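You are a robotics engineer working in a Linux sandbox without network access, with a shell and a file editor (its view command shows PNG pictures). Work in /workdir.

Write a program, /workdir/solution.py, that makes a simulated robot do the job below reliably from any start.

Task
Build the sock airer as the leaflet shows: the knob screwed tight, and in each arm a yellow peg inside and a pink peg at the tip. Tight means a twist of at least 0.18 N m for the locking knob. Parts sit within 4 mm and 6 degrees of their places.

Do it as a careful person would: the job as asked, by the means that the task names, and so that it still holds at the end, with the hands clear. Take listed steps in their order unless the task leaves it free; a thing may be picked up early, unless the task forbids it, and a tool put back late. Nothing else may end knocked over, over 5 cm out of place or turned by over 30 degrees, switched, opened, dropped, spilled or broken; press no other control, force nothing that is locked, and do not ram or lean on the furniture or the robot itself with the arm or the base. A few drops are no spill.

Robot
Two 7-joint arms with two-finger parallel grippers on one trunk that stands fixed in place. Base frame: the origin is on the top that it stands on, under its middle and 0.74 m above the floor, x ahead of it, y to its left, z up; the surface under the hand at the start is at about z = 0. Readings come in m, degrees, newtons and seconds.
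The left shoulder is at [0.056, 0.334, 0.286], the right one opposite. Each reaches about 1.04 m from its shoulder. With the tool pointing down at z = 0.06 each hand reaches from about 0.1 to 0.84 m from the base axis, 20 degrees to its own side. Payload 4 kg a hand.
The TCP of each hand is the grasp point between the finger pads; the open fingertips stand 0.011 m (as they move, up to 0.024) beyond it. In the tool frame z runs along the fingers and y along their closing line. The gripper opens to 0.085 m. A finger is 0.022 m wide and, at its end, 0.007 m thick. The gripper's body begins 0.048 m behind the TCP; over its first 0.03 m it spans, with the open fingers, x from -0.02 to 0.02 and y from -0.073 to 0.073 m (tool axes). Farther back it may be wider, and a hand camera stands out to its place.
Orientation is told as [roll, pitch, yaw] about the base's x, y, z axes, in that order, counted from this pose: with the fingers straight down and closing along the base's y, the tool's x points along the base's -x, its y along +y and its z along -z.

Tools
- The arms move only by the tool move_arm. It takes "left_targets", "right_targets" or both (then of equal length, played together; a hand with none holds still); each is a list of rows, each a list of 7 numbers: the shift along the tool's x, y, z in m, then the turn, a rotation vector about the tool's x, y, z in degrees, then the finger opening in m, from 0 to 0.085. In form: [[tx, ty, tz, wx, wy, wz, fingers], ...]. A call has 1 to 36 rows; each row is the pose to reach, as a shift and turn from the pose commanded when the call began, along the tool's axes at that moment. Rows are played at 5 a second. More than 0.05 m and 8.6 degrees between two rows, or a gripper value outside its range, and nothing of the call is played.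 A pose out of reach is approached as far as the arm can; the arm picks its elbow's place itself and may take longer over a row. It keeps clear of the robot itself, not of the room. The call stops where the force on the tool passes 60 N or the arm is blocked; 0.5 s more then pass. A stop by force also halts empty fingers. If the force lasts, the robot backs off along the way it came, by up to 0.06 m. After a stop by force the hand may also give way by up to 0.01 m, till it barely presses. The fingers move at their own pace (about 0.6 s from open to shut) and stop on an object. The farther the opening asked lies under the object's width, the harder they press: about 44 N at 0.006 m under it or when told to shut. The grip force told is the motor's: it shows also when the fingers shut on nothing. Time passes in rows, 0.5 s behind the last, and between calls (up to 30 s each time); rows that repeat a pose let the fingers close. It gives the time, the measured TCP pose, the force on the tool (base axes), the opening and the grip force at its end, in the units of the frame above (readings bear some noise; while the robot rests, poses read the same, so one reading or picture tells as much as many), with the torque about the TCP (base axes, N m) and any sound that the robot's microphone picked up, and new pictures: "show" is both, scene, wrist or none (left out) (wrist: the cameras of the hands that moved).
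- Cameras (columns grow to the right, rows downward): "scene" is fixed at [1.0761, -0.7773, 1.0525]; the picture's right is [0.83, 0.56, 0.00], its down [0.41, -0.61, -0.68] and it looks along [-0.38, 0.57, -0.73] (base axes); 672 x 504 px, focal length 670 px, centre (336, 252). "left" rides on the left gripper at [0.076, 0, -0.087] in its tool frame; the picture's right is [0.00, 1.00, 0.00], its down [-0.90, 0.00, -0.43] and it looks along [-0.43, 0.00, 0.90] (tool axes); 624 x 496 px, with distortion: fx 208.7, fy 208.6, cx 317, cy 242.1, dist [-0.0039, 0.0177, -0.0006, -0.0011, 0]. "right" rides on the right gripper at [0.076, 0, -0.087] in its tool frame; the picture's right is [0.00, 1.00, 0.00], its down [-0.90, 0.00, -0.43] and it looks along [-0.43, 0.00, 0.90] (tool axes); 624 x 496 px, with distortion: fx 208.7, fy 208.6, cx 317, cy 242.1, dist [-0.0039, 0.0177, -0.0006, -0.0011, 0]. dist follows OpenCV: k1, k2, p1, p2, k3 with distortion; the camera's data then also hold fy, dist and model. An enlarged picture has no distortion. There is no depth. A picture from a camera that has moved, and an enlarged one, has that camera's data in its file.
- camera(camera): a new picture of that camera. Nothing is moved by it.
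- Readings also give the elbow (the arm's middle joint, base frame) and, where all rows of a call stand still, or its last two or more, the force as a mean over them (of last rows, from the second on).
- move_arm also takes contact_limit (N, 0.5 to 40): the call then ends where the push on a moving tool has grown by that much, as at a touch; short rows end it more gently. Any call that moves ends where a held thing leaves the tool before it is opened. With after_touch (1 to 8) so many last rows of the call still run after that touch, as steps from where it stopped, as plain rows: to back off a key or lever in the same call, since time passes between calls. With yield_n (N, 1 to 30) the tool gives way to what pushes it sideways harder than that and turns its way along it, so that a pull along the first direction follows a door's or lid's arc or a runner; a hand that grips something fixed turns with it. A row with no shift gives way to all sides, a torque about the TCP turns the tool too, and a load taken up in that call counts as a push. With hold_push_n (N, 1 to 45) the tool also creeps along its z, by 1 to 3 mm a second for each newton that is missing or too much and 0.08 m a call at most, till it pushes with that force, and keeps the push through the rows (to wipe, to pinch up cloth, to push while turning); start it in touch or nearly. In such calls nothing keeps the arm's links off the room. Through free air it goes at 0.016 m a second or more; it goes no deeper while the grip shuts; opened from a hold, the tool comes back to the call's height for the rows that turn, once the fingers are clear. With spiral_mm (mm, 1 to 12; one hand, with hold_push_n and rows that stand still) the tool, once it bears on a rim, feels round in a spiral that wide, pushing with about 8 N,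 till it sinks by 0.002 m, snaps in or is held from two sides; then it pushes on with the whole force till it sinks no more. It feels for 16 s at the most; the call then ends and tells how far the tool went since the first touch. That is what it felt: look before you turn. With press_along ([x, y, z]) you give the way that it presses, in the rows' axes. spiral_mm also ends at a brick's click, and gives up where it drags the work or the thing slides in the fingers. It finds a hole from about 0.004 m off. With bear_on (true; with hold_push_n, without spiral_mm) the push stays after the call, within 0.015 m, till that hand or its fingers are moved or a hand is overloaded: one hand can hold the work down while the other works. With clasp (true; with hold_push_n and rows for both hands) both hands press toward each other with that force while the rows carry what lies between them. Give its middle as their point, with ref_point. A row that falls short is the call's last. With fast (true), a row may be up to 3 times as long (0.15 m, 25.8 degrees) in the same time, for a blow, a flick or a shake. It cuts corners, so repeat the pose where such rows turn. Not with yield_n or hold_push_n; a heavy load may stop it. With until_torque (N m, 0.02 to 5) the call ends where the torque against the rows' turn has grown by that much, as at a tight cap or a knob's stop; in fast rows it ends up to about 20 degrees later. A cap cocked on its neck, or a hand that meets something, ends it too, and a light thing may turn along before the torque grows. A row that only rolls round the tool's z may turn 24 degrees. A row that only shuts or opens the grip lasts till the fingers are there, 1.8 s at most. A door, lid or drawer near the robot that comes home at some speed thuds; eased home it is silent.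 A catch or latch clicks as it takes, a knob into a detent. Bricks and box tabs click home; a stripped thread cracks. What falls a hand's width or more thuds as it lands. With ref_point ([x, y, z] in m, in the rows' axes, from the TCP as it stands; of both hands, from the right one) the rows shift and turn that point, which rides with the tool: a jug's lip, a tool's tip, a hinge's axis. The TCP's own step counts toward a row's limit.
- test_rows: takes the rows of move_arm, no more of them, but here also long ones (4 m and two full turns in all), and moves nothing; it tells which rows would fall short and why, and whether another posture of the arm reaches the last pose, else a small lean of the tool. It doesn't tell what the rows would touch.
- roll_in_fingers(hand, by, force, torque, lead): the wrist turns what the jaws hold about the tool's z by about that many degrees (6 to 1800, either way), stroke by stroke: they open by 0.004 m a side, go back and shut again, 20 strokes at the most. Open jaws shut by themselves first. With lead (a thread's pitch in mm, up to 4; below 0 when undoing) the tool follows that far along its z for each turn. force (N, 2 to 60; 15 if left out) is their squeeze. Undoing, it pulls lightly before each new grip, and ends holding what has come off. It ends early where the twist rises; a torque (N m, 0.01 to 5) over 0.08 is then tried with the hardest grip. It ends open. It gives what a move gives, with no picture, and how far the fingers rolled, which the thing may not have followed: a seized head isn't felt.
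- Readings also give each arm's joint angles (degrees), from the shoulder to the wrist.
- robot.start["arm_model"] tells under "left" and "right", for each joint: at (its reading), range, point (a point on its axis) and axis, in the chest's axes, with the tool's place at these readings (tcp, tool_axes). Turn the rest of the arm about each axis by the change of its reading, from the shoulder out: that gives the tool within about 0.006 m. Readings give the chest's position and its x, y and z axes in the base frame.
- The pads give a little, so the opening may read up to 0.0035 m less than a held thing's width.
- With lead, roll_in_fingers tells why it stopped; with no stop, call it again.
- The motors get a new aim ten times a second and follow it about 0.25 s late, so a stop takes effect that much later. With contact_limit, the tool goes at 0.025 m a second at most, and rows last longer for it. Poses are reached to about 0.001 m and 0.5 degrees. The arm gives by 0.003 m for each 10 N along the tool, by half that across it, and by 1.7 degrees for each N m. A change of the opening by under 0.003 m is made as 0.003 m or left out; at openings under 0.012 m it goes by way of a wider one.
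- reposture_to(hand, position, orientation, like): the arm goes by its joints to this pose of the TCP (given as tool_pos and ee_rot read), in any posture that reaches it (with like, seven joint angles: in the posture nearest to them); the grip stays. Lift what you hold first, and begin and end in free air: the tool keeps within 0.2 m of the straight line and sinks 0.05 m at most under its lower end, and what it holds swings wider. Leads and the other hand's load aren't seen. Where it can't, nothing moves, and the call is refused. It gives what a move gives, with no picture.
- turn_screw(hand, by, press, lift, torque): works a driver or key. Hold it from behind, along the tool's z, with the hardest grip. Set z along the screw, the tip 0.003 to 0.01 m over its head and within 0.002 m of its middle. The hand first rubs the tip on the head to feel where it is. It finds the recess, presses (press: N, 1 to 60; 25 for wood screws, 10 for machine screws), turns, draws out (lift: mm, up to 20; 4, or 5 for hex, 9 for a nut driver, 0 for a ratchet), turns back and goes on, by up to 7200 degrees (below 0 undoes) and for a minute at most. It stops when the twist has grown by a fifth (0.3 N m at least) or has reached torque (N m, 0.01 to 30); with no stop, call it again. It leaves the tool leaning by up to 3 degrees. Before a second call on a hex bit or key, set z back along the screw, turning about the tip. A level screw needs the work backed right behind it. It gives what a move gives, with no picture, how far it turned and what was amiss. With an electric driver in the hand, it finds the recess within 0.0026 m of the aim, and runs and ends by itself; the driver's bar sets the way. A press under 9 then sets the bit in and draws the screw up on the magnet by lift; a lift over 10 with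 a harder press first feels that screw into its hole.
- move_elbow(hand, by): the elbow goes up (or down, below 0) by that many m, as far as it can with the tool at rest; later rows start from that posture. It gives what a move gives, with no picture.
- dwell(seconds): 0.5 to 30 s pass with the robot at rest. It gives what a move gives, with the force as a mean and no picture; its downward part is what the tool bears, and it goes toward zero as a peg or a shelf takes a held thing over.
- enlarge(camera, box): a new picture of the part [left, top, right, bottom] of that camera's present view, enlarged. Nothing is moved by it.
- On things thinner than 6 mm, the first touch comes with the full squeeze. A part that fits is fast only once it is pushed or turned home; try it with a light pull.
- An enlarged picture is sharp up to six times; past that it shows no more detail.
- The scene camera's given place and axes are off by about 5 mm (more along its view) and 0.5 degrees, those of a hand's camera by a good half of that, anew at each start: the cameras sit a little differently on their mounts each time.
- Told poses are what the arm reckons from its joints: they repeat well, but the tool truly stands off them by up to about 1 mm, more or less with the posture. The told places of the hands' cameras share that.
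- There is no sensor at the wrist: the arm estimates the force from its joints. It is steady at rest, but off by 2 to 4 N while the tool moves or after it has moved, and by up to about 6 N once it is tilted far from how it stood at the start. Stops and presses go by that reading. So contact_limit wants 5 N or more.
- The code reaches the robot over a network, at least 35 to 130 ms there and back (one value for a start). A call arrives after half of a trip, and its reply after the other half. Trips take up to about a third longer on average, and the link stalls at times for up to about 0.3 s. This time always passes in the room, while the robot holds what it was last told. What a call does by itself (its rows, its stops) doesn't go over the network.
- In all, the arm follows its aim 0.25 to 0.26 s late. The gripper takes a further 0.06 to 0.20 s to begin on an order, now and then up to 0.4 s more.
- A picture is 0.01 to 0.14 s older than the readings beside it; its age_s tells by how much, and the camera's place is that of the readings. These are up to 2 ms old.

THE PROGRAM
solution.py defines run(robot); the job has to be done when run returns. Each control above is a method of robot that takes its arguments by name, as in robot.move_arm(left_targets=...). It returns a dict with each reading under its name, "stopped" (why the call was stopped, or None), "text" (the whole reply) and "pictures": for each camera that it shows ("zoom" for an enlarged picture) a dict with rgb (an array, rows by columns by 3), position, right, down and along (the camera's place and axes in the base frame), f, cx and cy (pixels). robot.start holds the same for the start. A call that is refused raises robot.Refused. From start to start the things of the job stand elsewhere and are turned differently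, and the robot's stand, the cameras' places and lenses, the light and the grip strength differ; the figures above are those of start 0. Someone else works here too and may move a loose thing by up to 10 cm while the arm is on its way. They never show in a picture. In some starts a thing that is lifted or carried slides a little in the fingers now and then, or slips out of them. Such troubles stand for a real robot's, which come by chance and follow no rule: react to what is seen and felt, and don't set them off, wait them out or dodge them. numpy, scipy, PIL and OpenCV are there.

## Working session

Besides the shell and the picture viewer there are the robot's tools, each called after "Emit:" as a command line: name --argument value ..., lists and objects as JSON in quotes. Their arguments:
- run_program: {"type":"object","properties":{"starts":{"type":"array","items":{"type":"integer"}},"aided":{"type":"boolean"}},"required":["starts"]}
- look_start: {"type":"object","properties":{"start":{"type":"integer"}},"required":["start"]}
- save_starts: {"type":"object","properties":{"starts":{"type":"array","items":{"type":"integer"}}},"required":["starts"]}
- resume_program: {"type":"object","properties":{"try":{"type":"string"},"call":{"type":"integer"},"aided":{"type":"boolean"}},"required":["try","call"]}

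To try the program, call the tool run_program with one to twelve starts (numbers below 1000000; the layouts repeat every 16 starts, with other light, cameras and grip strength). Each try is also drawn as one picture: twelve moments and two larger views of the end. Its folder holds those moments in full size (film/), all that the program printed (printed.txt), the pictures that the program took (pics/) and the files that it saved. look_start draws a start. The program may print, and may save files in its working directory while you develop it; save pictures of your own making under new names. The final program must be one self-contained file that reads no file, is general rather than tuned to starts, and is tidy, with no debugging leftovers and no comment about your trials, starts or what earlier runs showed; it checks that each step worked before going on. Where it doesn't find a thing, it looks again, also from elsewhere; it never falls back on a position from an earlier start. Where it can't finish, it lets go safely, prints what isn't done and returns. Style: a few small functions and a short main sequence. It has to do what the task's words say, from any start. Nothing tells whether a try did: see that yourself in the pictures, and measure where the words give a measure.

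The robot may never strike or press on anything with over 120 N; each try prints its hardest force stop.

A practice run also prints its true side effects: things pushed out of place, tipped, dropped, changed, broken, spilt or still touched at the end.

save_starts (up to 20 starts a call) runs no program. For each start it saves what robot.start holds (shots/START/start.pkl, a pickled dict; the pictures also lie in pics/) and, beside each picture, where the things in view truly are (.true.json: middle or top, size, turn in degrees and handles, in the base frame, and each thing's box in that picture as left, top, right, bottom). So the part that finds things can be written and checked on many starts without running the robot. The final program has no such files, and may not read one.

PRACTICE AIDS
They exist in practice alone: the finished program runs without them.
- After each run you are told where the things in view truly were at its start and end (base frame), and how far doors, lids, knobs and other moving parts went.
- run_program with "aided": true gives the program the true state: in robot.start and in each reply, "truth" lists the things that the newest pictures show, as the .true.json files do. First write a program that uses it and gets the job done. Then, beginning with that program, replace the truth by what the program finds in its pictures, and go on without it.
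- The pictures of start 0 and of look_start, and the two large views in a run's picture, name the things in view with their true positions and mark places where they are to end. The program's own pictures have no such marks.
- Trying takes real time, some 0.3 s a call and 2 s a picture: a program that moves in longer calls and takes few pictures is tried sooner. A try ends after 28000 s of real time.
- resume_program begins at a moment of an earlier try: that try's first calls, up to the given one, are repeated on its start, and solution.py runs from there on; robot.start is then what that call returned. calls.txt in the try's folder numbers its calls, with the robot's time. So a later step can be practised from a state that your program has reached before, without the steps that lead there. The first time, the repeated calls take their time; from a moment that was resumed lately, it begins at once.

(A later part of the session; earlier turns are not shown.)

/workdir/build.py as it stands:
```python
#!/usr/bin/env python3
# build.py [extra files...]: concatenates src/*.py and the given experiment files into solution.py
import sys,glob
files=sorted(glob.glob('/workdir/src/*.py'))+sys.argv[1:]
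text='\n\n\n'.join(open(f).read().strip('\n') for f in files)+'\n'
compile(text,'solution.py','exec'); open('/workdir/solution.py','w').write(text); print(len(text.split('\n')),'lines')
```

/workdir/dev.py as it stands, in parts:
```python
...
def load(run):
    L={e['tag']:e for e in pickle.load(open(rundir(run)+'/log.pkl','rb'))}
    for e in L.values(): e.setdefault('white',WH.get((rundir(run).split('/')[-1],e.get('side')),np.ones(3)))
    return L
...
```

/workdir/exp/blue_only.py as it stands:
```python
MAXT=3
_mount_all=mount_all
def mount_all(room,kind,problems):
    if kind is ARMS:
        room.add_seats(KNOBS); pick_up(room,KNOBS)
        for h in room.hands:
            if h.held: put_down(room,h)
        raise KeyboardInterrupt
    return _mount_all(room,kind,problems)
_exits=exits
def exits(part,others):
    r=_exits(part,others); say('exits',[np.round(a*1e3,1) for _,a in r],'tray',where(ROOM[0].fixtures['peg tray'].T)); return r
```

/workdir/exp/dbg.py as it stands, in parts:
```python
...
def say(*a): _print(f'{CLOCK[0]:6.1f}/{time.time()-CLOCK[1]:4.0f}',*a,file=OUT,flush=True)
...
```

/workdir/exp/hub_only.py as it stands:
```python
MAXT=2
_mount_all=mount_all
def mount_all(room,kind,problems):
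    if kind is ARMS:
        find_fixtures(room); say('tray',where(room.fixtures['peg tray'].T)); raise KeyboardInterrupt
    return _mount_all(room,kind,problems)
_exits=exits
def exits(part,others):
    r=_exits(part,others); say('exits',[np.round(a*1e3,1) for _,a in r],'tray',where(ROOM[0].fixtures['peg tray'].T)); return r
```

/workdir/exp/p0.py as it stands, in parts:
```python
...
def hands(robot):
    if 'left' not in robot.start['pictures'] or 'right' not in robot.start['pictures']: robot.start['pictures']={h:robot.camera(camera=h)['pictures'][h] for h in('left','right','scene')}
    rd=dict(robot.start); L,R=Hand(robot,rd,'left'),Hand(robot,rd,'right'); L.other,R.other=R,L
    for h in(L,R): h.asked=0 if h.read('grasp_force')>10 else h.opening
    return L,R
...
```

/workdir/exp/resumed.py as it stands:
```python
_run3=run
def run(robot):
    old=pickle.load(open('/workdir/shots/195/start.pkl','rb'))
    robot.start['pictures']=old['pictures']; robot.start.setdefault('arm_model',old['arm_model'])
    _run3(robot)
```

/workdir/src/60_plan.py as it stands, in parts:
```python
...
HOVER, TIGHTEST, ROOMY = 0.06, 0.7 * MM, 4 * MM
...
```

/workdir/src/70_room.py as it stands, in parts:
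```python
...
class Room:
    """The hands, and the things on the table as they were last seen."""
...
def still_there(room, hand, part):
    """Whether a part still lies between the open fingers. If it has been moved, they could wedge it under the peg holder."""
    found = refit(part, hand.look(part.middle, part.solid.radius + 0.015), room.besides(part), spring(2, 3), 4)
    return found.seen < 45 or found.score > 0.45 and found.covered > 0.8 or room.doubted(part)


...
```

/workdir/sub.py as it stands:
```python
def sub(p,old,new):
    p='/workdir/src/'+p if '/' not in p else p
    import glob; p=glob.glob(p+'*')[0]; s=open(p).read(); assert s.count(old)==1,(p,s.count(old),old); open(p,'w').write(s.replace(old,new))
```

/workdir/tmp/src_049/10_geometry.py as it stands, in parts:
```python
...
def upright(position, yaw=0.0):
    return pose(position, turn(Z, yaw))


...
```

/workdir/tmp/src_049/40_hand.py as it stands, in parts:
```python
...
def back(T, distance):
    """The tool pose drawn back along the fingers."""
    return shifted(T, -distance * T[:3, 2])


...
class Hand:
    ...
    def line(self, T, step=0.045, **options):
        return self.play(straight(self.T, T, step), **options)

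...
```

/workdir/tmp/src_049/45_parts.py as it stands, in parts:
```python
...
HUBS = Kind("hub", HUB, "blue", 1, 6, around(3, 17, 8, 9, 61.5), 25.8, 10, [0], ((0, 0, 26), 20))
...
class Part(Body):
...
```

Emit:
run_program --starts '[195,200,197,205]' --aided true

```text
start 195: the program ran to its end; ended at 182 s after 108 calls; force stops 0; side effects: none; picture: runs/054_start195/film.png
truly, at the start (base frame, m): airer stand middle [0.544, -0.061, 0.077], turned -42.0 degrees; airer hub middle [0.445, 0.195, 0.017], turned 90.0 degrees; airer arm middle [0.636, -0.382, 0.015], turned -93.0 degrees; yellow sock peg middle [0.615, 0.179, 0.029], turned 90.0 degrees; pink sock peg middle [0.615, 0.223, 0.029], turned 90.0 degrees; airer arm middle [0.583, -0.32, 0.023], turned 92.0 degrees; yellow sock peg middle [0.615, 0.267, 0.029], turned 90.0 degrees; pink sock peg middle [0.615, 0.311, 0.029], turned 90.0 degrees; airer arm middle [0.537, -0.322, 0.023], turned 92.0 degrees; yellow sock peg middle [0.57, 0.223, 0.029], turned 90.0 degrees; pink sock peg middle [0.578, 0.1, 0.024], turned -88.0 degrees; airer arm middle [0.491, -0.324, 0.023], turned 92.0 degrees; yellow sock peg middle [0.57, 0.311, 0.029], turned 90.0 degrees; pink sock peg middle [0.57, 0.267, 0.029], turned 90.0 degrees; airer arm middle [0.445, -0.326, 0.023], turned 92.0 degrees; yellow sock peg middle [0.53, 0.095, 0.024], turned -159.0 degrees
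truly, at the end (base frame, m): airer stand middle [0.544, -0.061, 0.077], turned -42.0 degrees; airer hub middle [0.544, -0.062, 0.118], turned -43.0 degrees; airer arm middle [0.636, -0.382, 0.015], turned -93.0 degrees; yellow sock peg middle [0.615, 0.179, 0.029], turned 90.0 degrees; pink sock peg middle [0.615, 0.223, 0.029], turned 90.0 degrees; airer arm middle [0.583, -0.32, 0.023], turned 92.0 degrees; yellow sock peg middle [0.615, 0.267, 0.029], turned 90.0 degrees; pink sock peg middle [0.615, 0.311, 0.029], turned 90.0 degrees; airer arm middle [0.537, -0.322, 0.023], turned 92.0 degrees; yellow sock peg middle [0.57, 0.223, 0.029], turned 90.0 degrees; pink sock peg middle [0.578, 0.1, 0.024], turned -88.0 degrees; airer arm middle [0.491, -0.324, 0.023], turned 92.0 degrees; yellow sock peg middle [0.57, 0.311, 0.029], turned 90.0 degrees; pink sock peg middle [0.57, 0.267, 0.029], turned 90.0 degrees; airer arm middle [0.445, -0.326, 0.023], turned 92.0 degrees; yellow sock peg middle [0.53, 0.095, 0.024], turned -159.0 degrees
 real 223s

start 200: the program ran to its end; ended at 192 s after 112 calls; force stops 0; side effects: none; picture: runs/054_start200/film.png
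truly, at the start (base frame, m): airer stand middle [0.441, -0.004, 0.077], turned -121.0 degrees; airer hub middle [0.212, 0.134, 0.017], turned 135.0 degrees; airer arm middle [0.72, -0.164, 0.01], turned 45.0 degrees; yellow sock peg middle [0.374, 0.162, 0.024], turned 153.0 degrees; pink sock peg middle [0.313, 0.274, 0.029], turned 135.0 degrees; airer arm middle [0.622, -0.123, 0.01], turned -117.0 degrees; yellow sock peg middle [0.281, 0.305, 0.029], turned 135.0 degrees; pink sock peg middle [0.25, 0.337, 0.029], turned 135.0 degrees; airer arm middle [0.694, -0.231, 0.023], turned 136.0 degrees; yellow sock peg middle [0.281, 0.243, 0.029], turned 135.0 degrees; pink sock peg middle [0.338, 0.188, 0.028], turned -140.0 degrees; airer arm middle [0.643, -0.241, 0.023], turned 135.0 degrees; yellow sock peg middle [0.187, 0.32, 0.028], turned -79.0 degrees; pink sock peg middle [0.25, 0.274, 0.029], turned 135.0 degrees; airer arm middle [0.61, -0.273, 0.023], turned 135.0 degrees; yellow sock peg middle [0.303, 0.084, 0.024], turned 87.0 degrees
truly, at the end (base frame, m): airer stand middle [0.441, -0.004, 0.077], turned -121.0 degrees; airer hub middle [0.441, -0.004, 0.118], turned 59.0 degrees; airer arm middle [0.72, -0.164, 0.01], turned 45.0 degrees; yellow sock peg middle [0.374, 0.162, 0.024], turned 153.0 degrees; pink sock peg middle [0.313, 0.274, 0.029], turned 135.0 degrees; airer arm middle [0.622, -0.123, 0.01], turned -117.0 degrees; yellow sock peg middle [0.281, 0.305, 0.029], turned 135.0 degrees; pink sock peg middle [0.25, 0.337, 0.029], turned 135.0 degrees; airer arm middle [0.694, -0.231, 0.023], turned 136.0 degrees; yellow sock peg middle [0.281, 0.243, 0.029], turned 135.0 degrees; pink sock peg middle [0.338, 0.188, 0.028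], turned -140.0 degrees; airer arm middle [0.643, -0.241, 0.023], turned 135.0 degrees; yellow sock peg middle [0.187, 0.32, 0.028], turned -79.0 degrees; pink sock peg middle [0.25, 0.274, 0.029], turned 135.0 degrees; airer arm middle [0.61, -0.273, 0.023], turned 135.0 degrees; yellow sock peg middle [0.303, 0.084, 0.024], turned 87.0 degrees
 real 236s

start 197: the program ran to its end; ended at 174 s after 109 calls; force stops 0; side effects: none; picture: runs/054_start197/film.png
truly, at the start (base frame, m): airer stand middle [0.473, -0.141, 0.077], turned -24.0 degrees; airer hub middle [0.445, 0.145, 0.017], turned 90.0 degrees; airer arm middle [0.629, -0.398, 0.023], turned 84.0 degrees; yellow sock peg middle [0.615, 0.129, 0.029], turned 90.0 degrees; pink sock peg middle [0.615, 0.173, 0.029], turned 90.0 degrees; airer arm middle [0.583, -0.393, 0.023], turned 84.0 degrees; yellow sock peg middle [0.615, 0.217, 0.029], turned 90.0 degrees; pink sock peg middle [0.61, 0.322, 0.024], turned 33.0 degrees; airer arm middle [0.537, -0.388, 0.023], turned 84.0 degrees; yellow sock peg middle [0.57, 0.173, 0.029], turned 90.0 degrees; pink sock peg middle [0.57, 0.129, 0.029], turned 90.0 degrees; airer arm middle [0.482, -0.443, 0.02], turned 96.0 degrees; yellow sock peg middle [0.57, 0.261, 0.029], turned 90.0 degrees; pink sock peg middle [0.57, 0.217, 0.029], turned 90.0 degrees; airer arm middle [0.446, -0.377, 0.023], turned 84.0 degrees; yellow sock peg middle [0.53, 0.093, 0.028], turned 169.0 degrees
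truly, at the end (base frame, m): airer stand middle [0.473, -0.141, 0.077], turned -24.0 degrees; airer hub middle [0.473, -0.14, 0.118], turned -24.0 degrees; airer arm middle [0.629, -0.398, 0.023], turned 84.0 degrees; yellow sock peg middle [0.615, 0.129, 0.029], turned 90.0 degrees; pink sock peg middle [0.615, 0.173, 0.029], turned 90.0 degrees; airer arm middle [0.583, -0.393, 0.023], turned 84.0 degrees; yellow sock peg middle [0.615, 0.217, 0.029], turned 90.0 degrees; pink sock peg middle [0.61, 0.322, 0.024], turned 33.0 degrees; airer arm middle [0.537, -0.388, 0.023], turned 84.0 degrees; yellow sock peg middle [0.57, 0.173, 0.029], turned 90.0 degrees; pink sock peg middle [0.57, 0.129, 0.029], turned 90.0 degrees; airer arm middle [0.482, -0.443, 0.02], turned 96.0 degrees; yellow sock peg middle [0.57, 0.261, 0.029], turned 90.0 degrees; pink sock peg middle [0.57, 0.217, 0.029], turned 90.0 degrees; airer arm middle [0.446, -0.377, 0.023], turned 84.0 degrees; yellow sock peg middle [0.53, 0.093, 0.028], turned 169.0 degrees
 real 221s

start 205: the program ran to its end; ended at 198 s after 111 calls; force stops 0; side effects: none; picture: runs/054_start205/film.png
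truly, at the start (base frame, m): airer stand middle [0.409, -0.019, 0.077], turned 15.0 degrees; airer hub middle [0.147, 0.392, 0.013], turned 161.0 degrees; airer arm middle [0.741, -0.129, 0.022], turned -58.0 degrees; yellow sock peg middle [0.344, 0.243, 0.029], turned 135.0 degrees; pink sock peg middle [0.312, 0.274, 0.029], turned 135.0 degrees; airer arm middle [0.661, -0.014, 0.01], turned 30.0 degrees; yellow sock peg middle [0.281, 0.306, 0.029], turned 135.0 degrees; pink sock peg middle [0.25, 0.337, 0.029], turned 135.0 degrees; airer arm middle [0.662, -0.168, 0.023], turned 130.0 degrees; yellow sock peg middle [0.281, 0.243, 0.029], turned 135.0 degrees; pink sock peg middle [0.378, 0.156, 0.024], turned -167.0 degrees; airer arm middle [0.627, -0.198, 0.023], turned 130.0 degrees; yellow sock peg middle [0.218, 0.305, 0.029], turned 135.0 degrees; pink sock peg middle [0.25, 0.274, 0.029], turned 135.0 degrees; airer arm middle [0.592, -0.228, 0.023], turned 130.0 degrees; yellow sock peg middle [0.305, 0.093, 0.024], turned -172.0 degrees
truly, at the end (base frame, m): airer stand middle [0.409, -0.019, 0.077], turned 15.0 degrees; airer hub middle [0.409, -0.019, 0.118], turned -164.0 degrees; airer arm middle [0.741, -0.129, 0.022], turned -58.0 degrees; yellow sock peg middle [0.344, 0.243, 0.029], turned 135.0 degrees; pink sock peg middle [0.312, 0.274, 0.029], turned 135.0 degrees; airer arm middle [0.661, -0.014, 0.01], turned 30.0 degrees; yellow sock peg middle [0.281, 0.306, 0.029], turned 135.0 degrees; pink sock peg middle [0.25, 0.337, 0.029], turned 135.0 degrees; airer arm middle [0.662, -0.168, 0.023], turned 130.0 degrees; yellow sock peg middle [0.281, 0.243, 0.029], turned 135.0 degrees; pink sock peg middle [0.378, 0.156, 0.024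], turned -167.0 degrees; airer arm middle [0.627, -0.198, 0.023], turned 130.0 degrees; yellow sock peg middle [0.218, 0.305, 0.029], turned 135.0 degrees; pink sock peg middle [0.25, 0.274, 0.029], turned 135.0 degrees; airer arm middle [0.592, -0.228, 0.023], turned 130.0 degrees; yellow sock peg middle [0.305, 0.093, 0.024], turned -172.0 degrees
 real 240s
```

```bash
cd /workdir && cp tmp/solution_049.py solution.py; R=$(ls -t runs | head -1 | cut -c1-3); for s in 195 200 197 205; do echo == $s; grep -E "exits|still_there|!!|>> (pick|put|insert|leave)|truth|Error" runs/${R}_start$s/trace.txt | cut -c1-200 | head -30; done
```

```text
== 195
 104.3/ 144 >> pick_up  hub
 104.3/ 144 exits [array([0., 0., 0.])] tray p=[528.2 245.    0. ] yaw=0.1 tilt=0.0
 118.7/ 147   truth airer hub [0.445, 0.195, 0.017] 90.0 0 [0.004, 0.03]
 118.7/ 148 exits [array([0., 0., 0.])] tray p=[528.2 245.    0. ] yaw=0.1 tilt=0.0
 123.6/ 152  fit v38 still_there<grip blueHUB p=[443.3 195.2   3.7] yaw=90.2 tilt=0.2 score=0.85 seen=563 cov=1.00 d=[-0.2  0.3 -0.1  0.   0.  -0. ] 0.3s
 131.5/ 164 >> insert  left  
 150.8/ 193 >> leave_in_seat  left 
 153.6/ 196   truth airer hub [0.544, -0.062, 0.118] -43.0 0 [0.105, 0.131]
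 153.6/ 196 >> pick_up  locking knob
 153.6/ 196 exits [array([0., 0., 0.])] tray p=[528.2 245.    0. ] yaw=0.1 tilt=0.0
 157.9/ 200   truth yellow sock peg [0.57, 0.311, 0.029] 90.0 0 [0.005, 0.053]
 157.9/ 201 exits [array([0., 0., 0.])] tray p=[528.2 245.    0. ] yaw=0.1 tilt=0.0
 163.5/ 206  fit v45 still_there<grip blueKNOB p=[444.4 294.9   3.5] yaw=142.5 tilt=0.4 score=0.79 seen=204 cov=1.00 d=[ 0.5  0.   0.  -0.   0.  -0. ] 0.2s
 171.0/ 213 >> put_down  left
== 200
 108.0/ 152 >> pick_up  hub
 108.0/ 152 exits [array([0., 0., 0.])] tray p=[237.8 231.3   0. ] yaw=45.1 tilt=0.0
 131.0/ 160   truth airer hub [0.212, 0.134, 0.017] 135.0 0 [0.004, 0.03]
 131.0/ 161 exits [array([0., 0., 0.])] tray p=[237.8 231.3   0. ] yaw=45.1 tilt=0.0
 135.8/ 165  fit v38 still_there<grip blueHUB p=[211.6 134.2   3.9] yaw=74.9 tilt=0.2 score=0.76 seen=562 cov=1.00 d=[ 0.2 -0.1 -0.2 -0.   0.   0. ] 0.2s
 143.6/ 175 >> insert  right  
 161.3/ 203 >> leave_in_seat  right 
 163.9/ 206   truth airer hub [0.441, -0.004, 0.118] 59.0 0 [0.105, 0.131]
 163.9/ 206 >> pick_up  locking knob
 163.9/ 206 exits [array([0., 0., 0.])] tray p=[237.8 231.3   0. ] yaw=45.1 tilt=0.0
 168.3/ 210   truth yellow sock peg [0.187, 0.32, 0.028] -79.0 5 [0.003, 0.053]
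 168.3/ 212 exits [array([0., 0., 0.])] tray p=[237.8 231.3   0. ] yaw=45.1 tilt=0.0
 174.0/ 216  fit v45 still_there<grip blueKNOB p=[140.9 204.7   3.8] yaw=16.6 tilt=0.2 score=0.79 seen=204 cov=1.00 d=[ 0.2  0.3 -0.2  0.1  0.1 -0.1] 0.2s
 181.5/ 224 >> put_down  right
== 197
  98.4/ 144 >> pick_up  hub
  98.4/ 145 exits [array([0., 0., 0.])] tray p=[531.3 195.2   0. ] yaw=-0.0 tilt=0.0
 114.5/ 149   truth airer hub [0.445, 0.145, 0.017] 90.0 0 [0.004, 0.03]
 114.5/ 149 exits [array([0., 0., 0.])] tray p=[531.3 195.2   0. ] yaw=-0.0 tilt=0.0
 119.0/ 153  fit v38 still_there<grip blueHUB p=[445.6 145.2   3.1] yaw=90.2 tilt=0.1 score=0.80 seen=534 cov=1.00 d=[ 0.1  0.2 -0.1 -0.1  0.   0. ] 0.3s
 126.3/ 163 >> insert  left  
 144.7/ 191 >> leave_in_seat  left 
 147.1/ 193   truth airer hub [0.473, -0.14, 0.118] -24.0 0 [0.105, 0.131]
 147.1/ 194 >> pick_up  locking knob
 147.1/ 194 exits [array([0., 0., 0.])] tray p=[531.3 195.2   0. ] yaw=-0.0 tilt=0.0
 151.8/ 198   truth yellow sock peg [0.57, 0.261, 0.029] 90.0 0 [0.005, 0.053]
 151.8/ 199 exits [array([0., 0., 0.])] tray p=[531.3 195.2   0. ] yaw=-0.0 tilt=0.0
 157.2/ 204  fit v45 still_there<grip blueKNOB p=[449.8 276.1   3.6] yaw=32.9 tilt=0.2 score=0.75 seen=204 cov=1.00 d=[ 0.2  0.5  0.1  0.2 -0.  -0.1] 0.2s
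 164.3/ 211 >> put_down  left
== 205
 106.8/ 145 >> pick_up  hub
 106.8/ 145 exits [array([0., 0., 0.])] tray p=[236.1 230.2   0. ] yaw=44.6 tilt=0.0
 122.5/ 150   truth airer hub [0.147, 0.392, 0.013] 161.0 0 [0.0, 0.026]
 122.5/ 152 exits [array([0., 0., 0.])] tray p=[236.1 230.2   0. ] yaw=44.6 tilt=0.0
 128.3/ 157  fit v38 still_there<grip blueHUB p=[146.8 391.9  -0.3] yaw=40.7 tilt=0.4 score=0.54 seen=350 cov=0.99 d=[-0.3 -0.1  0.2 -0.   0.1  0. ] 0.2s
 135.8/ 167 >> insert  left  
 154.0/ 193 >> leave_in_seat  left 
 156.4/ 195   truth airer hub [0.409, -0.019, 0.118] -164.0 0 [0.105, 0.131]
 156.4/ 196 >> pick_up  locking knob
 156.4/ 196 exits [array([0., 0., 0.])] tray p=[236.1 230.2   0. ] yaw=44.6 tilt=0.0
 169.6/ 207   truth yellow sock peg [0.218, 0.305, 0.029] 135.0 0 [0.005, 0.053]
 169.6/ 208 exits [array([0., 0., 0.])] tray p=[236.1 230.2   0. ] yaw=44.6 tilt=0.0
 177.0/ 215  fit v45 still_there<grip blueKNOB p=[152.5 223.8   3.7] yaw=53.9 tilt=0.3 score=0.73 seen=245 cov=1.00 d=[-0.3 -0.  -0.6  0.   0.1  0.3] 0.2s
 184.9/ 223 >> put_down  right
```

```bash
cd /workdir && python3 - <<'E'
from sub import sub
sub('70','found.seen < 45 or found.score > 0.45 and found.covered > 0.8 or','found.seen < 45 or found.score > 0.35 and found.covered > 0.8 or')
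E
cat > exp/resumed66.py <<'E'
_run4=run
def run(robot):
    old=pickle.load(open('/workdir/shots/195/start.pkl','rb'))
    robot.start['pictures']=old['pictures']; robot.start.setdefault('arm_model',old['arm_model'])
    room=Room(robot); hand=room.hands[0]; hand.asked=hand.opening
    say('still there?',still_there(room,hand,Part(HUBS,upright((0.4435,0.195,0.004),90))))
    hand.line(back(hand.T,HOVER)); robot.start.update({k:v for k,v in hand.readings.items() if k!='pictures'})
    _run4(robot)
E
python3 build.py exp/dbg.py exp/blue_only.py exp/resumed66.py
```

```text
2387 lines
```

Emit:
resume_program --try "049_start195" --call 66 --aided true

```text
start 195: the program ran to its end; ended at 319 s after 119 calls; force stops 0; side effects: none; picture: runs/055_start195/film.png
truly, at the start (base frame, m): airer stand middle [0.544, -0.061, 0.077], turned -42.0 degrees; airer hub middle [0.445, 0.195, 0.017], turned 90.0 degrees; airer arm middle [0.636, -0.382, 0.015], turned -93.0 degrees; yellow sock peg middle [0.615, 0.179, 0.029], turned 90.0 degrees; pink sock peg middle [0.615, 0.223, 0.029], turned 90.0 degrees; airer arm middle [0.583, -0.32, 0.023], turned 92.0 degrees; yellow sock peg middle [0.615, 0.267, 0.029], turned 90.0 degrees; pink sock peg middle [0.615, 0.311, 0.029], turned 90.0 degrees; airer arm middle [0.537, -0.322, 0.023], turned 92.0 degrees; yellow sock peg middle [0.57, 0.223, 0.029], turned 90.0 degrees; pink sock peg middle [0.578, 0.1, 0.024], turned -88.0 degrees; airer arm middle [0.491, -0.324, 0.023], turned 92.0 degrees; yellow sock peg middle [0.57, 0.311, 0.029], turned 90.0 degrees; pink sock peg middle [0.57, 0.267, 0.029], turned 90.0 degrees; airer arm middle [0.445, -0.326, 0.023], turned 92.0 degrees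; yellow sock peg middle [0.53, 0.095, 0.024], turned -159.0 degrees
truly, at the end (base frame, m): airer stand middle [0.544, -0.061, 0.077], turned -42.0 degrees; airer hub middle [0.544, -0.062, 0.118], turned 19.0 degrees; airer arm middle [0.636, -0.382, 0.015], turned -93.0 degrees; yellow sock peg middle [0.615, 0.179, 0.029], turned 90.0 degrees; pink sock peg middle [0.615, 0.223, 0.029], turned 90.0 degrees; airer arm middle [0.583, -0.32, 0.023], turned 92.0 degrees; yellow sock peg middle [0.615, 0.267, 0.029], turned 90.0 degrees; pink sock peg middle [0.615, 0.311, 0.029], turned 90.0 degrees; airer arm middle [0.537, -0.322, 0.023], turned 92.0 degrees; yellow sock peg middle [0.57, 0.223, 0.029], turned 90.0 degrees; pink sock peg middle [0.578, 0.1, 0.024], turned -88.0 degrees; airer arm middle [0.491, -0.324, 0.023], turned 92.0 degrees; yellow sock peg middle [0.57, 0.311, 0.029], turned 90.0 degrees; pink sock peg middle [0.57, 0.267, 0.029], turned 90.0 degrees; airer arm middle [0.445, -0.326, 0.023], turned 92.0 degrees; yellow sock peg middle [0.53, 0.095, 0.024], turned -159.0 degrees
 real 234s
```

```bash
cd /workdir && cp tmp/solution_049.py solution.py; D=runs/$(ls -t runs | head -1); echo $D; grep -E "exits|still.there|!!|>> (pick|put|insert|leave)|truth|Error|pick_up<|fingers<grip" $D/trace.txt | cut -c1-220 | head -40
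```

```text
runs/055_start195
   0.0/   1  fit v0 still_there<run blueHUB p=[446.9 198.2   1.9] yaw=88.6 tilt=1.2 score=0.08 seen=623 cov=0.54 d=[ 3.4  3.2 -2.1  1.1  0.5 -1.4] 0.3s
   0.0/   1 still there? False
 228.8/ 130 >> pick_up  hub
 228.8/ 130 exits [array([0., 0., 0.])] tray p=[528.5 245.2   0. ] yaw=-0.2 tilt=0.0
 242.8/ 133   truth airer hub [0.472, 0.182, 0.017] 91.0 0 [0.004, 0.03]
 242.8/ 134 exits [array([0., 0., 0.])] tray p=[528.5 245.2   0. ] yaw=-0.2 tilt=0.0
 247.6/ 138  fit v39 still_there<grip blueHUB p=[470.1 181.7   3.8] yaw=90.5 tilt=0.0 score=0.87 seen=504 cov=1.00 d=[-0.5 -0.2 -0.4  0.1 -0.   0. ] 0.3s
 252.1/ 143    c69 l 1 fingers<grip p=[470.3 181.4  34.5] F=[-0.4 -0.7  1.2] op=61.5  
 254.3/ 146    c70 l 1 pick_up<next_step p=[470.2 182.7  73.2] F=[ 1.1 -0.6 -1.3] op=61.5  
 255.3/ 147    c71 l 2 pick_up<next_step p=[471.1 181.6 134.6] F=[-0.5 -2.4 -0.1] op=61.5  
 255.3/ 148 >> insert  left  
 287.4/ 192 >> leave_in_seat  left 
 290.0/ 195   truth airer hub [0.544, -0.062, 0.118] 19.0 0 [0.105, 0.131]
 290.0/ 196 >> pick_up  locking knob
 290.0/ 196 exits [array([0., 0., 0.])] tray p=[528.5 245.2   0. ] yaw=-0.2 tilt=0.0
 294.4/ 200   truth yellow sock peg [0.57, 0.311, 0.029] 90.0 0 [0.005, 0.053]
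 294.4/ 202 exits [array([0., 0., 0.])] tray p=[528.5 245.2   0. ] yaw=-0.2 tilt=0.0
 300.1/ 208  fit v48 still_there<grip blueKNOB p=[443.9 295.2   3.5] yaw=164.4 tilt=0.3 score=0.79 seen=202 cov=1.00 d=[ 0.1  0.2 -0.2  0.   0.1 -0.3] 0.6s
 304.7/ 213    c113 l 1 fingers<grip p=[444.1 294.8  36.2] F=[-1.8 -0.9  0.1] op=32.8  
 306.9/ 216    c114 l 1 pick_up<mount_all p=[443.5 295.6  76.3] F=[ 0.1 -1.6 -2.4] op=32.8  
 308.0/ 218    c115 l 2 pick_up<mount_all p=[444.1 295.2 136.2] F=[ 0.4 -1.3 -0.6] op=32.8  
 308.0/ 218 >> put_down  left
```

```bash
cd /workdir && sed -i 's/^MAXT=2/MAXT=1/' exp/hub_only.py && python3 build.py exp/dbg.py exp/hub_only.py exp/resumed.py
```

```text
2381 lines
```

Emit:
resume_program --try "049_start195" --call 70 --aided true

```text
start 195: the program ran to its end; ended at 348 s after 127 calls; force stops 0; side effects: none; picture: runs/056_start195/film.png
truly, at the start (base frame, m): airer stand middle [0.544, -0.061, 0.077], turned -42.0 degrees; airer hub middle [0.445, 0.195, 0.017], turned 90.0 degrees; airer arm middle [0.636, -0.382, 0.015], turned -93.0 degrees; yellow sock peg middle [0.615, 0.179, 0.029], turned 90.0 degrees; pink sock peg middle [0.615, 0.223, 0.029], turned 90.0 degrees; airer arm middle [0.583, -0.32, 0.023], turned 92.0 degrees; yellow sock peg middle [0.615, 0.267, 0.029], turned 90.0 degrees; pink sock peg middle [0.615, 0.311, 0.029], turned 90.0 degrees; airer arm middle [0.537, -0.322, 0.023], turned 92.0 degrees; yellow sock peg middle [0.57, 0.223, 0.029], turned 90.0 degrees; pink sock peg middle [0.578, 0.1, 0.024], turned -88.0 degrees; airer arm middle [0.491, -0.324, 0.023], turned 92.0 degrees; yellow sock peg middle [0.57, 0.311, 0.029], turned 90.0 degrees; pink sock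 peg middle [0.57, 0.267, 0.029], turned 90.0 degrees; airer arm middle [0.445, -0.326, 0.023], turned 92.0 degrees; yellow sock peg middle [0.53, 0.095, 0.024], turned -159.0 degrees
truly, at the end (base frame, m): airer stand middle [0.544, -0.061, 0.077], turned -42.0 degrees; airer hub middle [0.479, 0.194, 0.017], turned 60.0 degrees; airer arm middle [0.636, -0.382, 0.015], turned -93.0 degrees; yellow sock peg middle [0.617, 0.177, 0.029], turned 89.0 degrees; pink sock peg middle [0.618, 0.221, 0.029], turned 89.0 degrees; airer arm middle [0.583, -0.32, 0.023], turned 92.0 degrees; yellow sock peg middle [0.618, 0.265, 0.029], turned 89.0 degrees; pink sock peg middle [0.619, 0.309, 0.029], turned 89.0 degrees; airer arm middle [0.537, -0.322, 0.023], turned 92.0 degrees; yellow sock peg middle [0.573, 0.222, 0.029], turned 89.0 degrees; pink sock peg middle [0.578, 0.1, 0.024], turned -88.0 degrees; airer arm middle [0.491, -0.324, 0.023], turned 92.0 degrees; yellow sock peg middle [0.575, 0.31, 0.029], turned 89.0 degrees; pink sock peg middle [0.573, 0.266, 0.029], turned 89.0 degrees; airer arm middle [0.445, -0.326, 0.023], turned 92.0 degrees; yellow sock peg middle [0.53, 0.095, 0.024], turned -159.0 degrees
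261:hub does not come free. | 348:hub does not come free. real 332s
```

```bash
cd /workdir && cp tmp/solution_049.py solution.py; D=runs/$(ls -t runs | head -1); echo $D; grep -E "exits|still.there|!!|>> (pick|put|insert|leave)|truth|Error|pick_up<|fingers<grip|let_go" $D/trace.txt | cut -c1-200 | head -40
```

```text
runs/056_start195
 225.7/ 142 >> pick_up  hub
 225.7/ 142 exits [array([-11.3,  11.3,   0. ]), array([-16.,   0.,   0.]), array([-11.3, -11.3,   0. ]), array([-22.6,  22.6,   0. ])] tray p=[529.1 246.1   0. ] yaw=-0.6 tilt=0.0
 244.3/ 152   truth airer hub [0.478, 0.195, 0.017] 60.0 0 [0.004, 0.03]
 244.3/ 153 exits [array([-11.3,  11.3,   0. ]), array([-16.,   0.,   0.]), array([-11.3, -11.3,   0. ]), array([-22.6,  22.6,   0. ])] tray p=[529.1 246.1   0. ] yaw=-0.6 tilt=0.0
 249.3/ 159  fit v38 still_there<grip blueHUB p=[476.2 194.7   3.2] yaw=119.7 tilt=0.2 score=0.85 seen=499 cov=1.00 d=[ 0.1  0.  -0.3 -0.   0.1  0. ] 0.5s
 253.6/ 167    c66 l 1 fingers<grip p=[468.  200.3  28.7] F=[-1.2 -4.   0.4] op=61.5  
 256.4/ 181    c67 l 2 pick_up<next_step p=[456.  210.4  68.4] F=[ 0.6 -2.7 -6.9] op=61.5  
 258.0/ 187    c68 l 1 pick_up<next_step p=[469.  199.3  28.7] F=[-0.2 -2.2 -5.8] op=61.5  
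 259.8/ 189    c69 l 1 fingers<let_go p=[468.9 199.1  29.7] F=[ 1.5 -2.5  0. ] op=71.6  
 260.8/ 190    c70 l 2 let_go<pick_up p=[454.5 207.3  87.2] F=[ 2.1 -2.8 -0.5] op=71.6  
 260.8/ 190 !! Looking again: the hub does not come free.
 314.4/ 287 >> pick_up  hub
 314.4/ 287 exits [array([-11.3,  11.3,   0. ]), array([-16.,   0.,   0.]), array([-11.3, -11.3,   0. ]), array([-22.6,  22.6,   0. ])] tray p=[529.4 245.4   0. ] yaw=-0.0 tilt=0.0
 332.0/ 297   truth airer hub [0.479, 0.194, 0.017] 60.0 0 [0.004, 0.03]
 332.0/ 298 exits [array([-11.3,  11.3,   0. ]), array([-16.,   0.,   0.]), array([-11.3, -11.3,   0. ]), array([-22.6,  22.6,   0. ])] tray p=[529.4 245.4   0. ] yaw=-0.0 tilt=0.0
 337.3/ 303  fit v71 still_there<grip blueHUB p=[477.4 193.8   3.5] yaw=119.6 tilt=0.1 score=0.85 seen=460 cov=1.00 d=[ 0.4  0.2 -0.2  0.  -0.1  0. ] 0.2s
 341.6/ 311    c123 l 1 fingers<grip p=[470.7 190.5  27.6] F=[-0.5 -2.8  0.7] op=61.5  
 344.4/ 324    c124 l 2 pick_up<next_step p=[459.5 201.8  66.7] F=[-1.1 -0.8 -6.4] op=61.5  
 345.5/ 328    c125 l 1 pick_up<next_step p=[471.6 189.4  27.8] F=[-0.7 -1.4  1.3] op=61.5  
 346.5/ 330    c126 l 1 fingers<let_go p=[471.1 190.1  26.6] F=[-0.9 -0.9  1.6] op=71.6  
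 348.2/ 332    c127 l 2 let_go<pick_up p=[471.2 190.   86.1] F=[ 0.5 -1.3  0.1] op=71.6  
 348.2/ 332 !! Looking again: the hub does not come free.
```

```bash
cd /workdir && python3 build.py && python3 -m py_compile solution.py && python3 tmp/unused.py && awk 'length>140' solution.py | wc -l && diff tmp/solution_049.py solution.py; cp solution.py tmp/solution_057.py; rm -rf tmp/src_057; cp -r src tmp/src_057
```

```text
2272 lines
0
1327c1327,1330
<     """The shifts after which a part can rise freely: none or, where something is over it, a little up and then aside."""
---
>     """The shifts after which a part can rise freely: none or, where something is over it, a little up and then aside.
> 
>     A part that fills the gap under the peg holder is slid out flat, or the tray would hang on it.
>     """
1339a1343
>     headroom = all(raised > min(resting, 0) - 0.5 * MM for body, resting, raised in near if body.solid is PEG_TRAY)
1341c1345
<             for reach, lift in itertools.product((0.016, 0.032), (0.0015, 0.011)) for way in range(0, 360, 45)]
---
>             for reach in (0.016, 0.032) for lift in ((0.0015, 0.011) if headroom else (0,)) for way in range(0, 360, 45)]
1738a1743,1748
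> def still_there(room, hand, part):
>     """Whether a part still lies between the open fingers. If it has been moved, they could wedge it under the peg holder."""
>     found = refit(part, hand.look(part.middle, part.solid.radius + 0.015), room.besides(part), spring(2, 3), 4)
>     return found.seen < 45 or found.score > 0.35 and found.covered > 0.8 or room.doubted(part)
> 
> 
1852a1863
> TOO_HEAVY = 4.5  # newtons: with this load, something hangs on the part
1856,1857c1867,1868
< def grip(hand, T, width):
<     """Closes in on a grip from just behind it and shuts the fingers; backs off if they don't get the part."""
---
> def grip(hand, T, width, in_place=lambda: True):
>     """Closes in on a grip from just behind it and shuts the fingers; backs off if the part is gone or they don't get it."""
1860c1871
<     if not hand.line(T, contact_limit=8) or gap(hand.T, T)[0] < 0.002:
---
>     if (not hand.line(T, contact_limit=8) or gap(hand.T, T)[0] < 0.002) and in_place():
1894c1905
<         grip(hand, T, plan.grasp.width)
---
>         grip(hand, T, plan.grasp.width, lambda: kind not in (HUBS, KNOBS) or still_there(room, hand, part))
1896c1907,1908
<         if hand.play(through([T, *way]), contact_limit=12):
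---
>         unladen = min(hand.force[2], 0)
>         if hand.play(through([T, *way]), contact_limit=12) or hand.force[2] < unladen - TOO_HEAVY:
```

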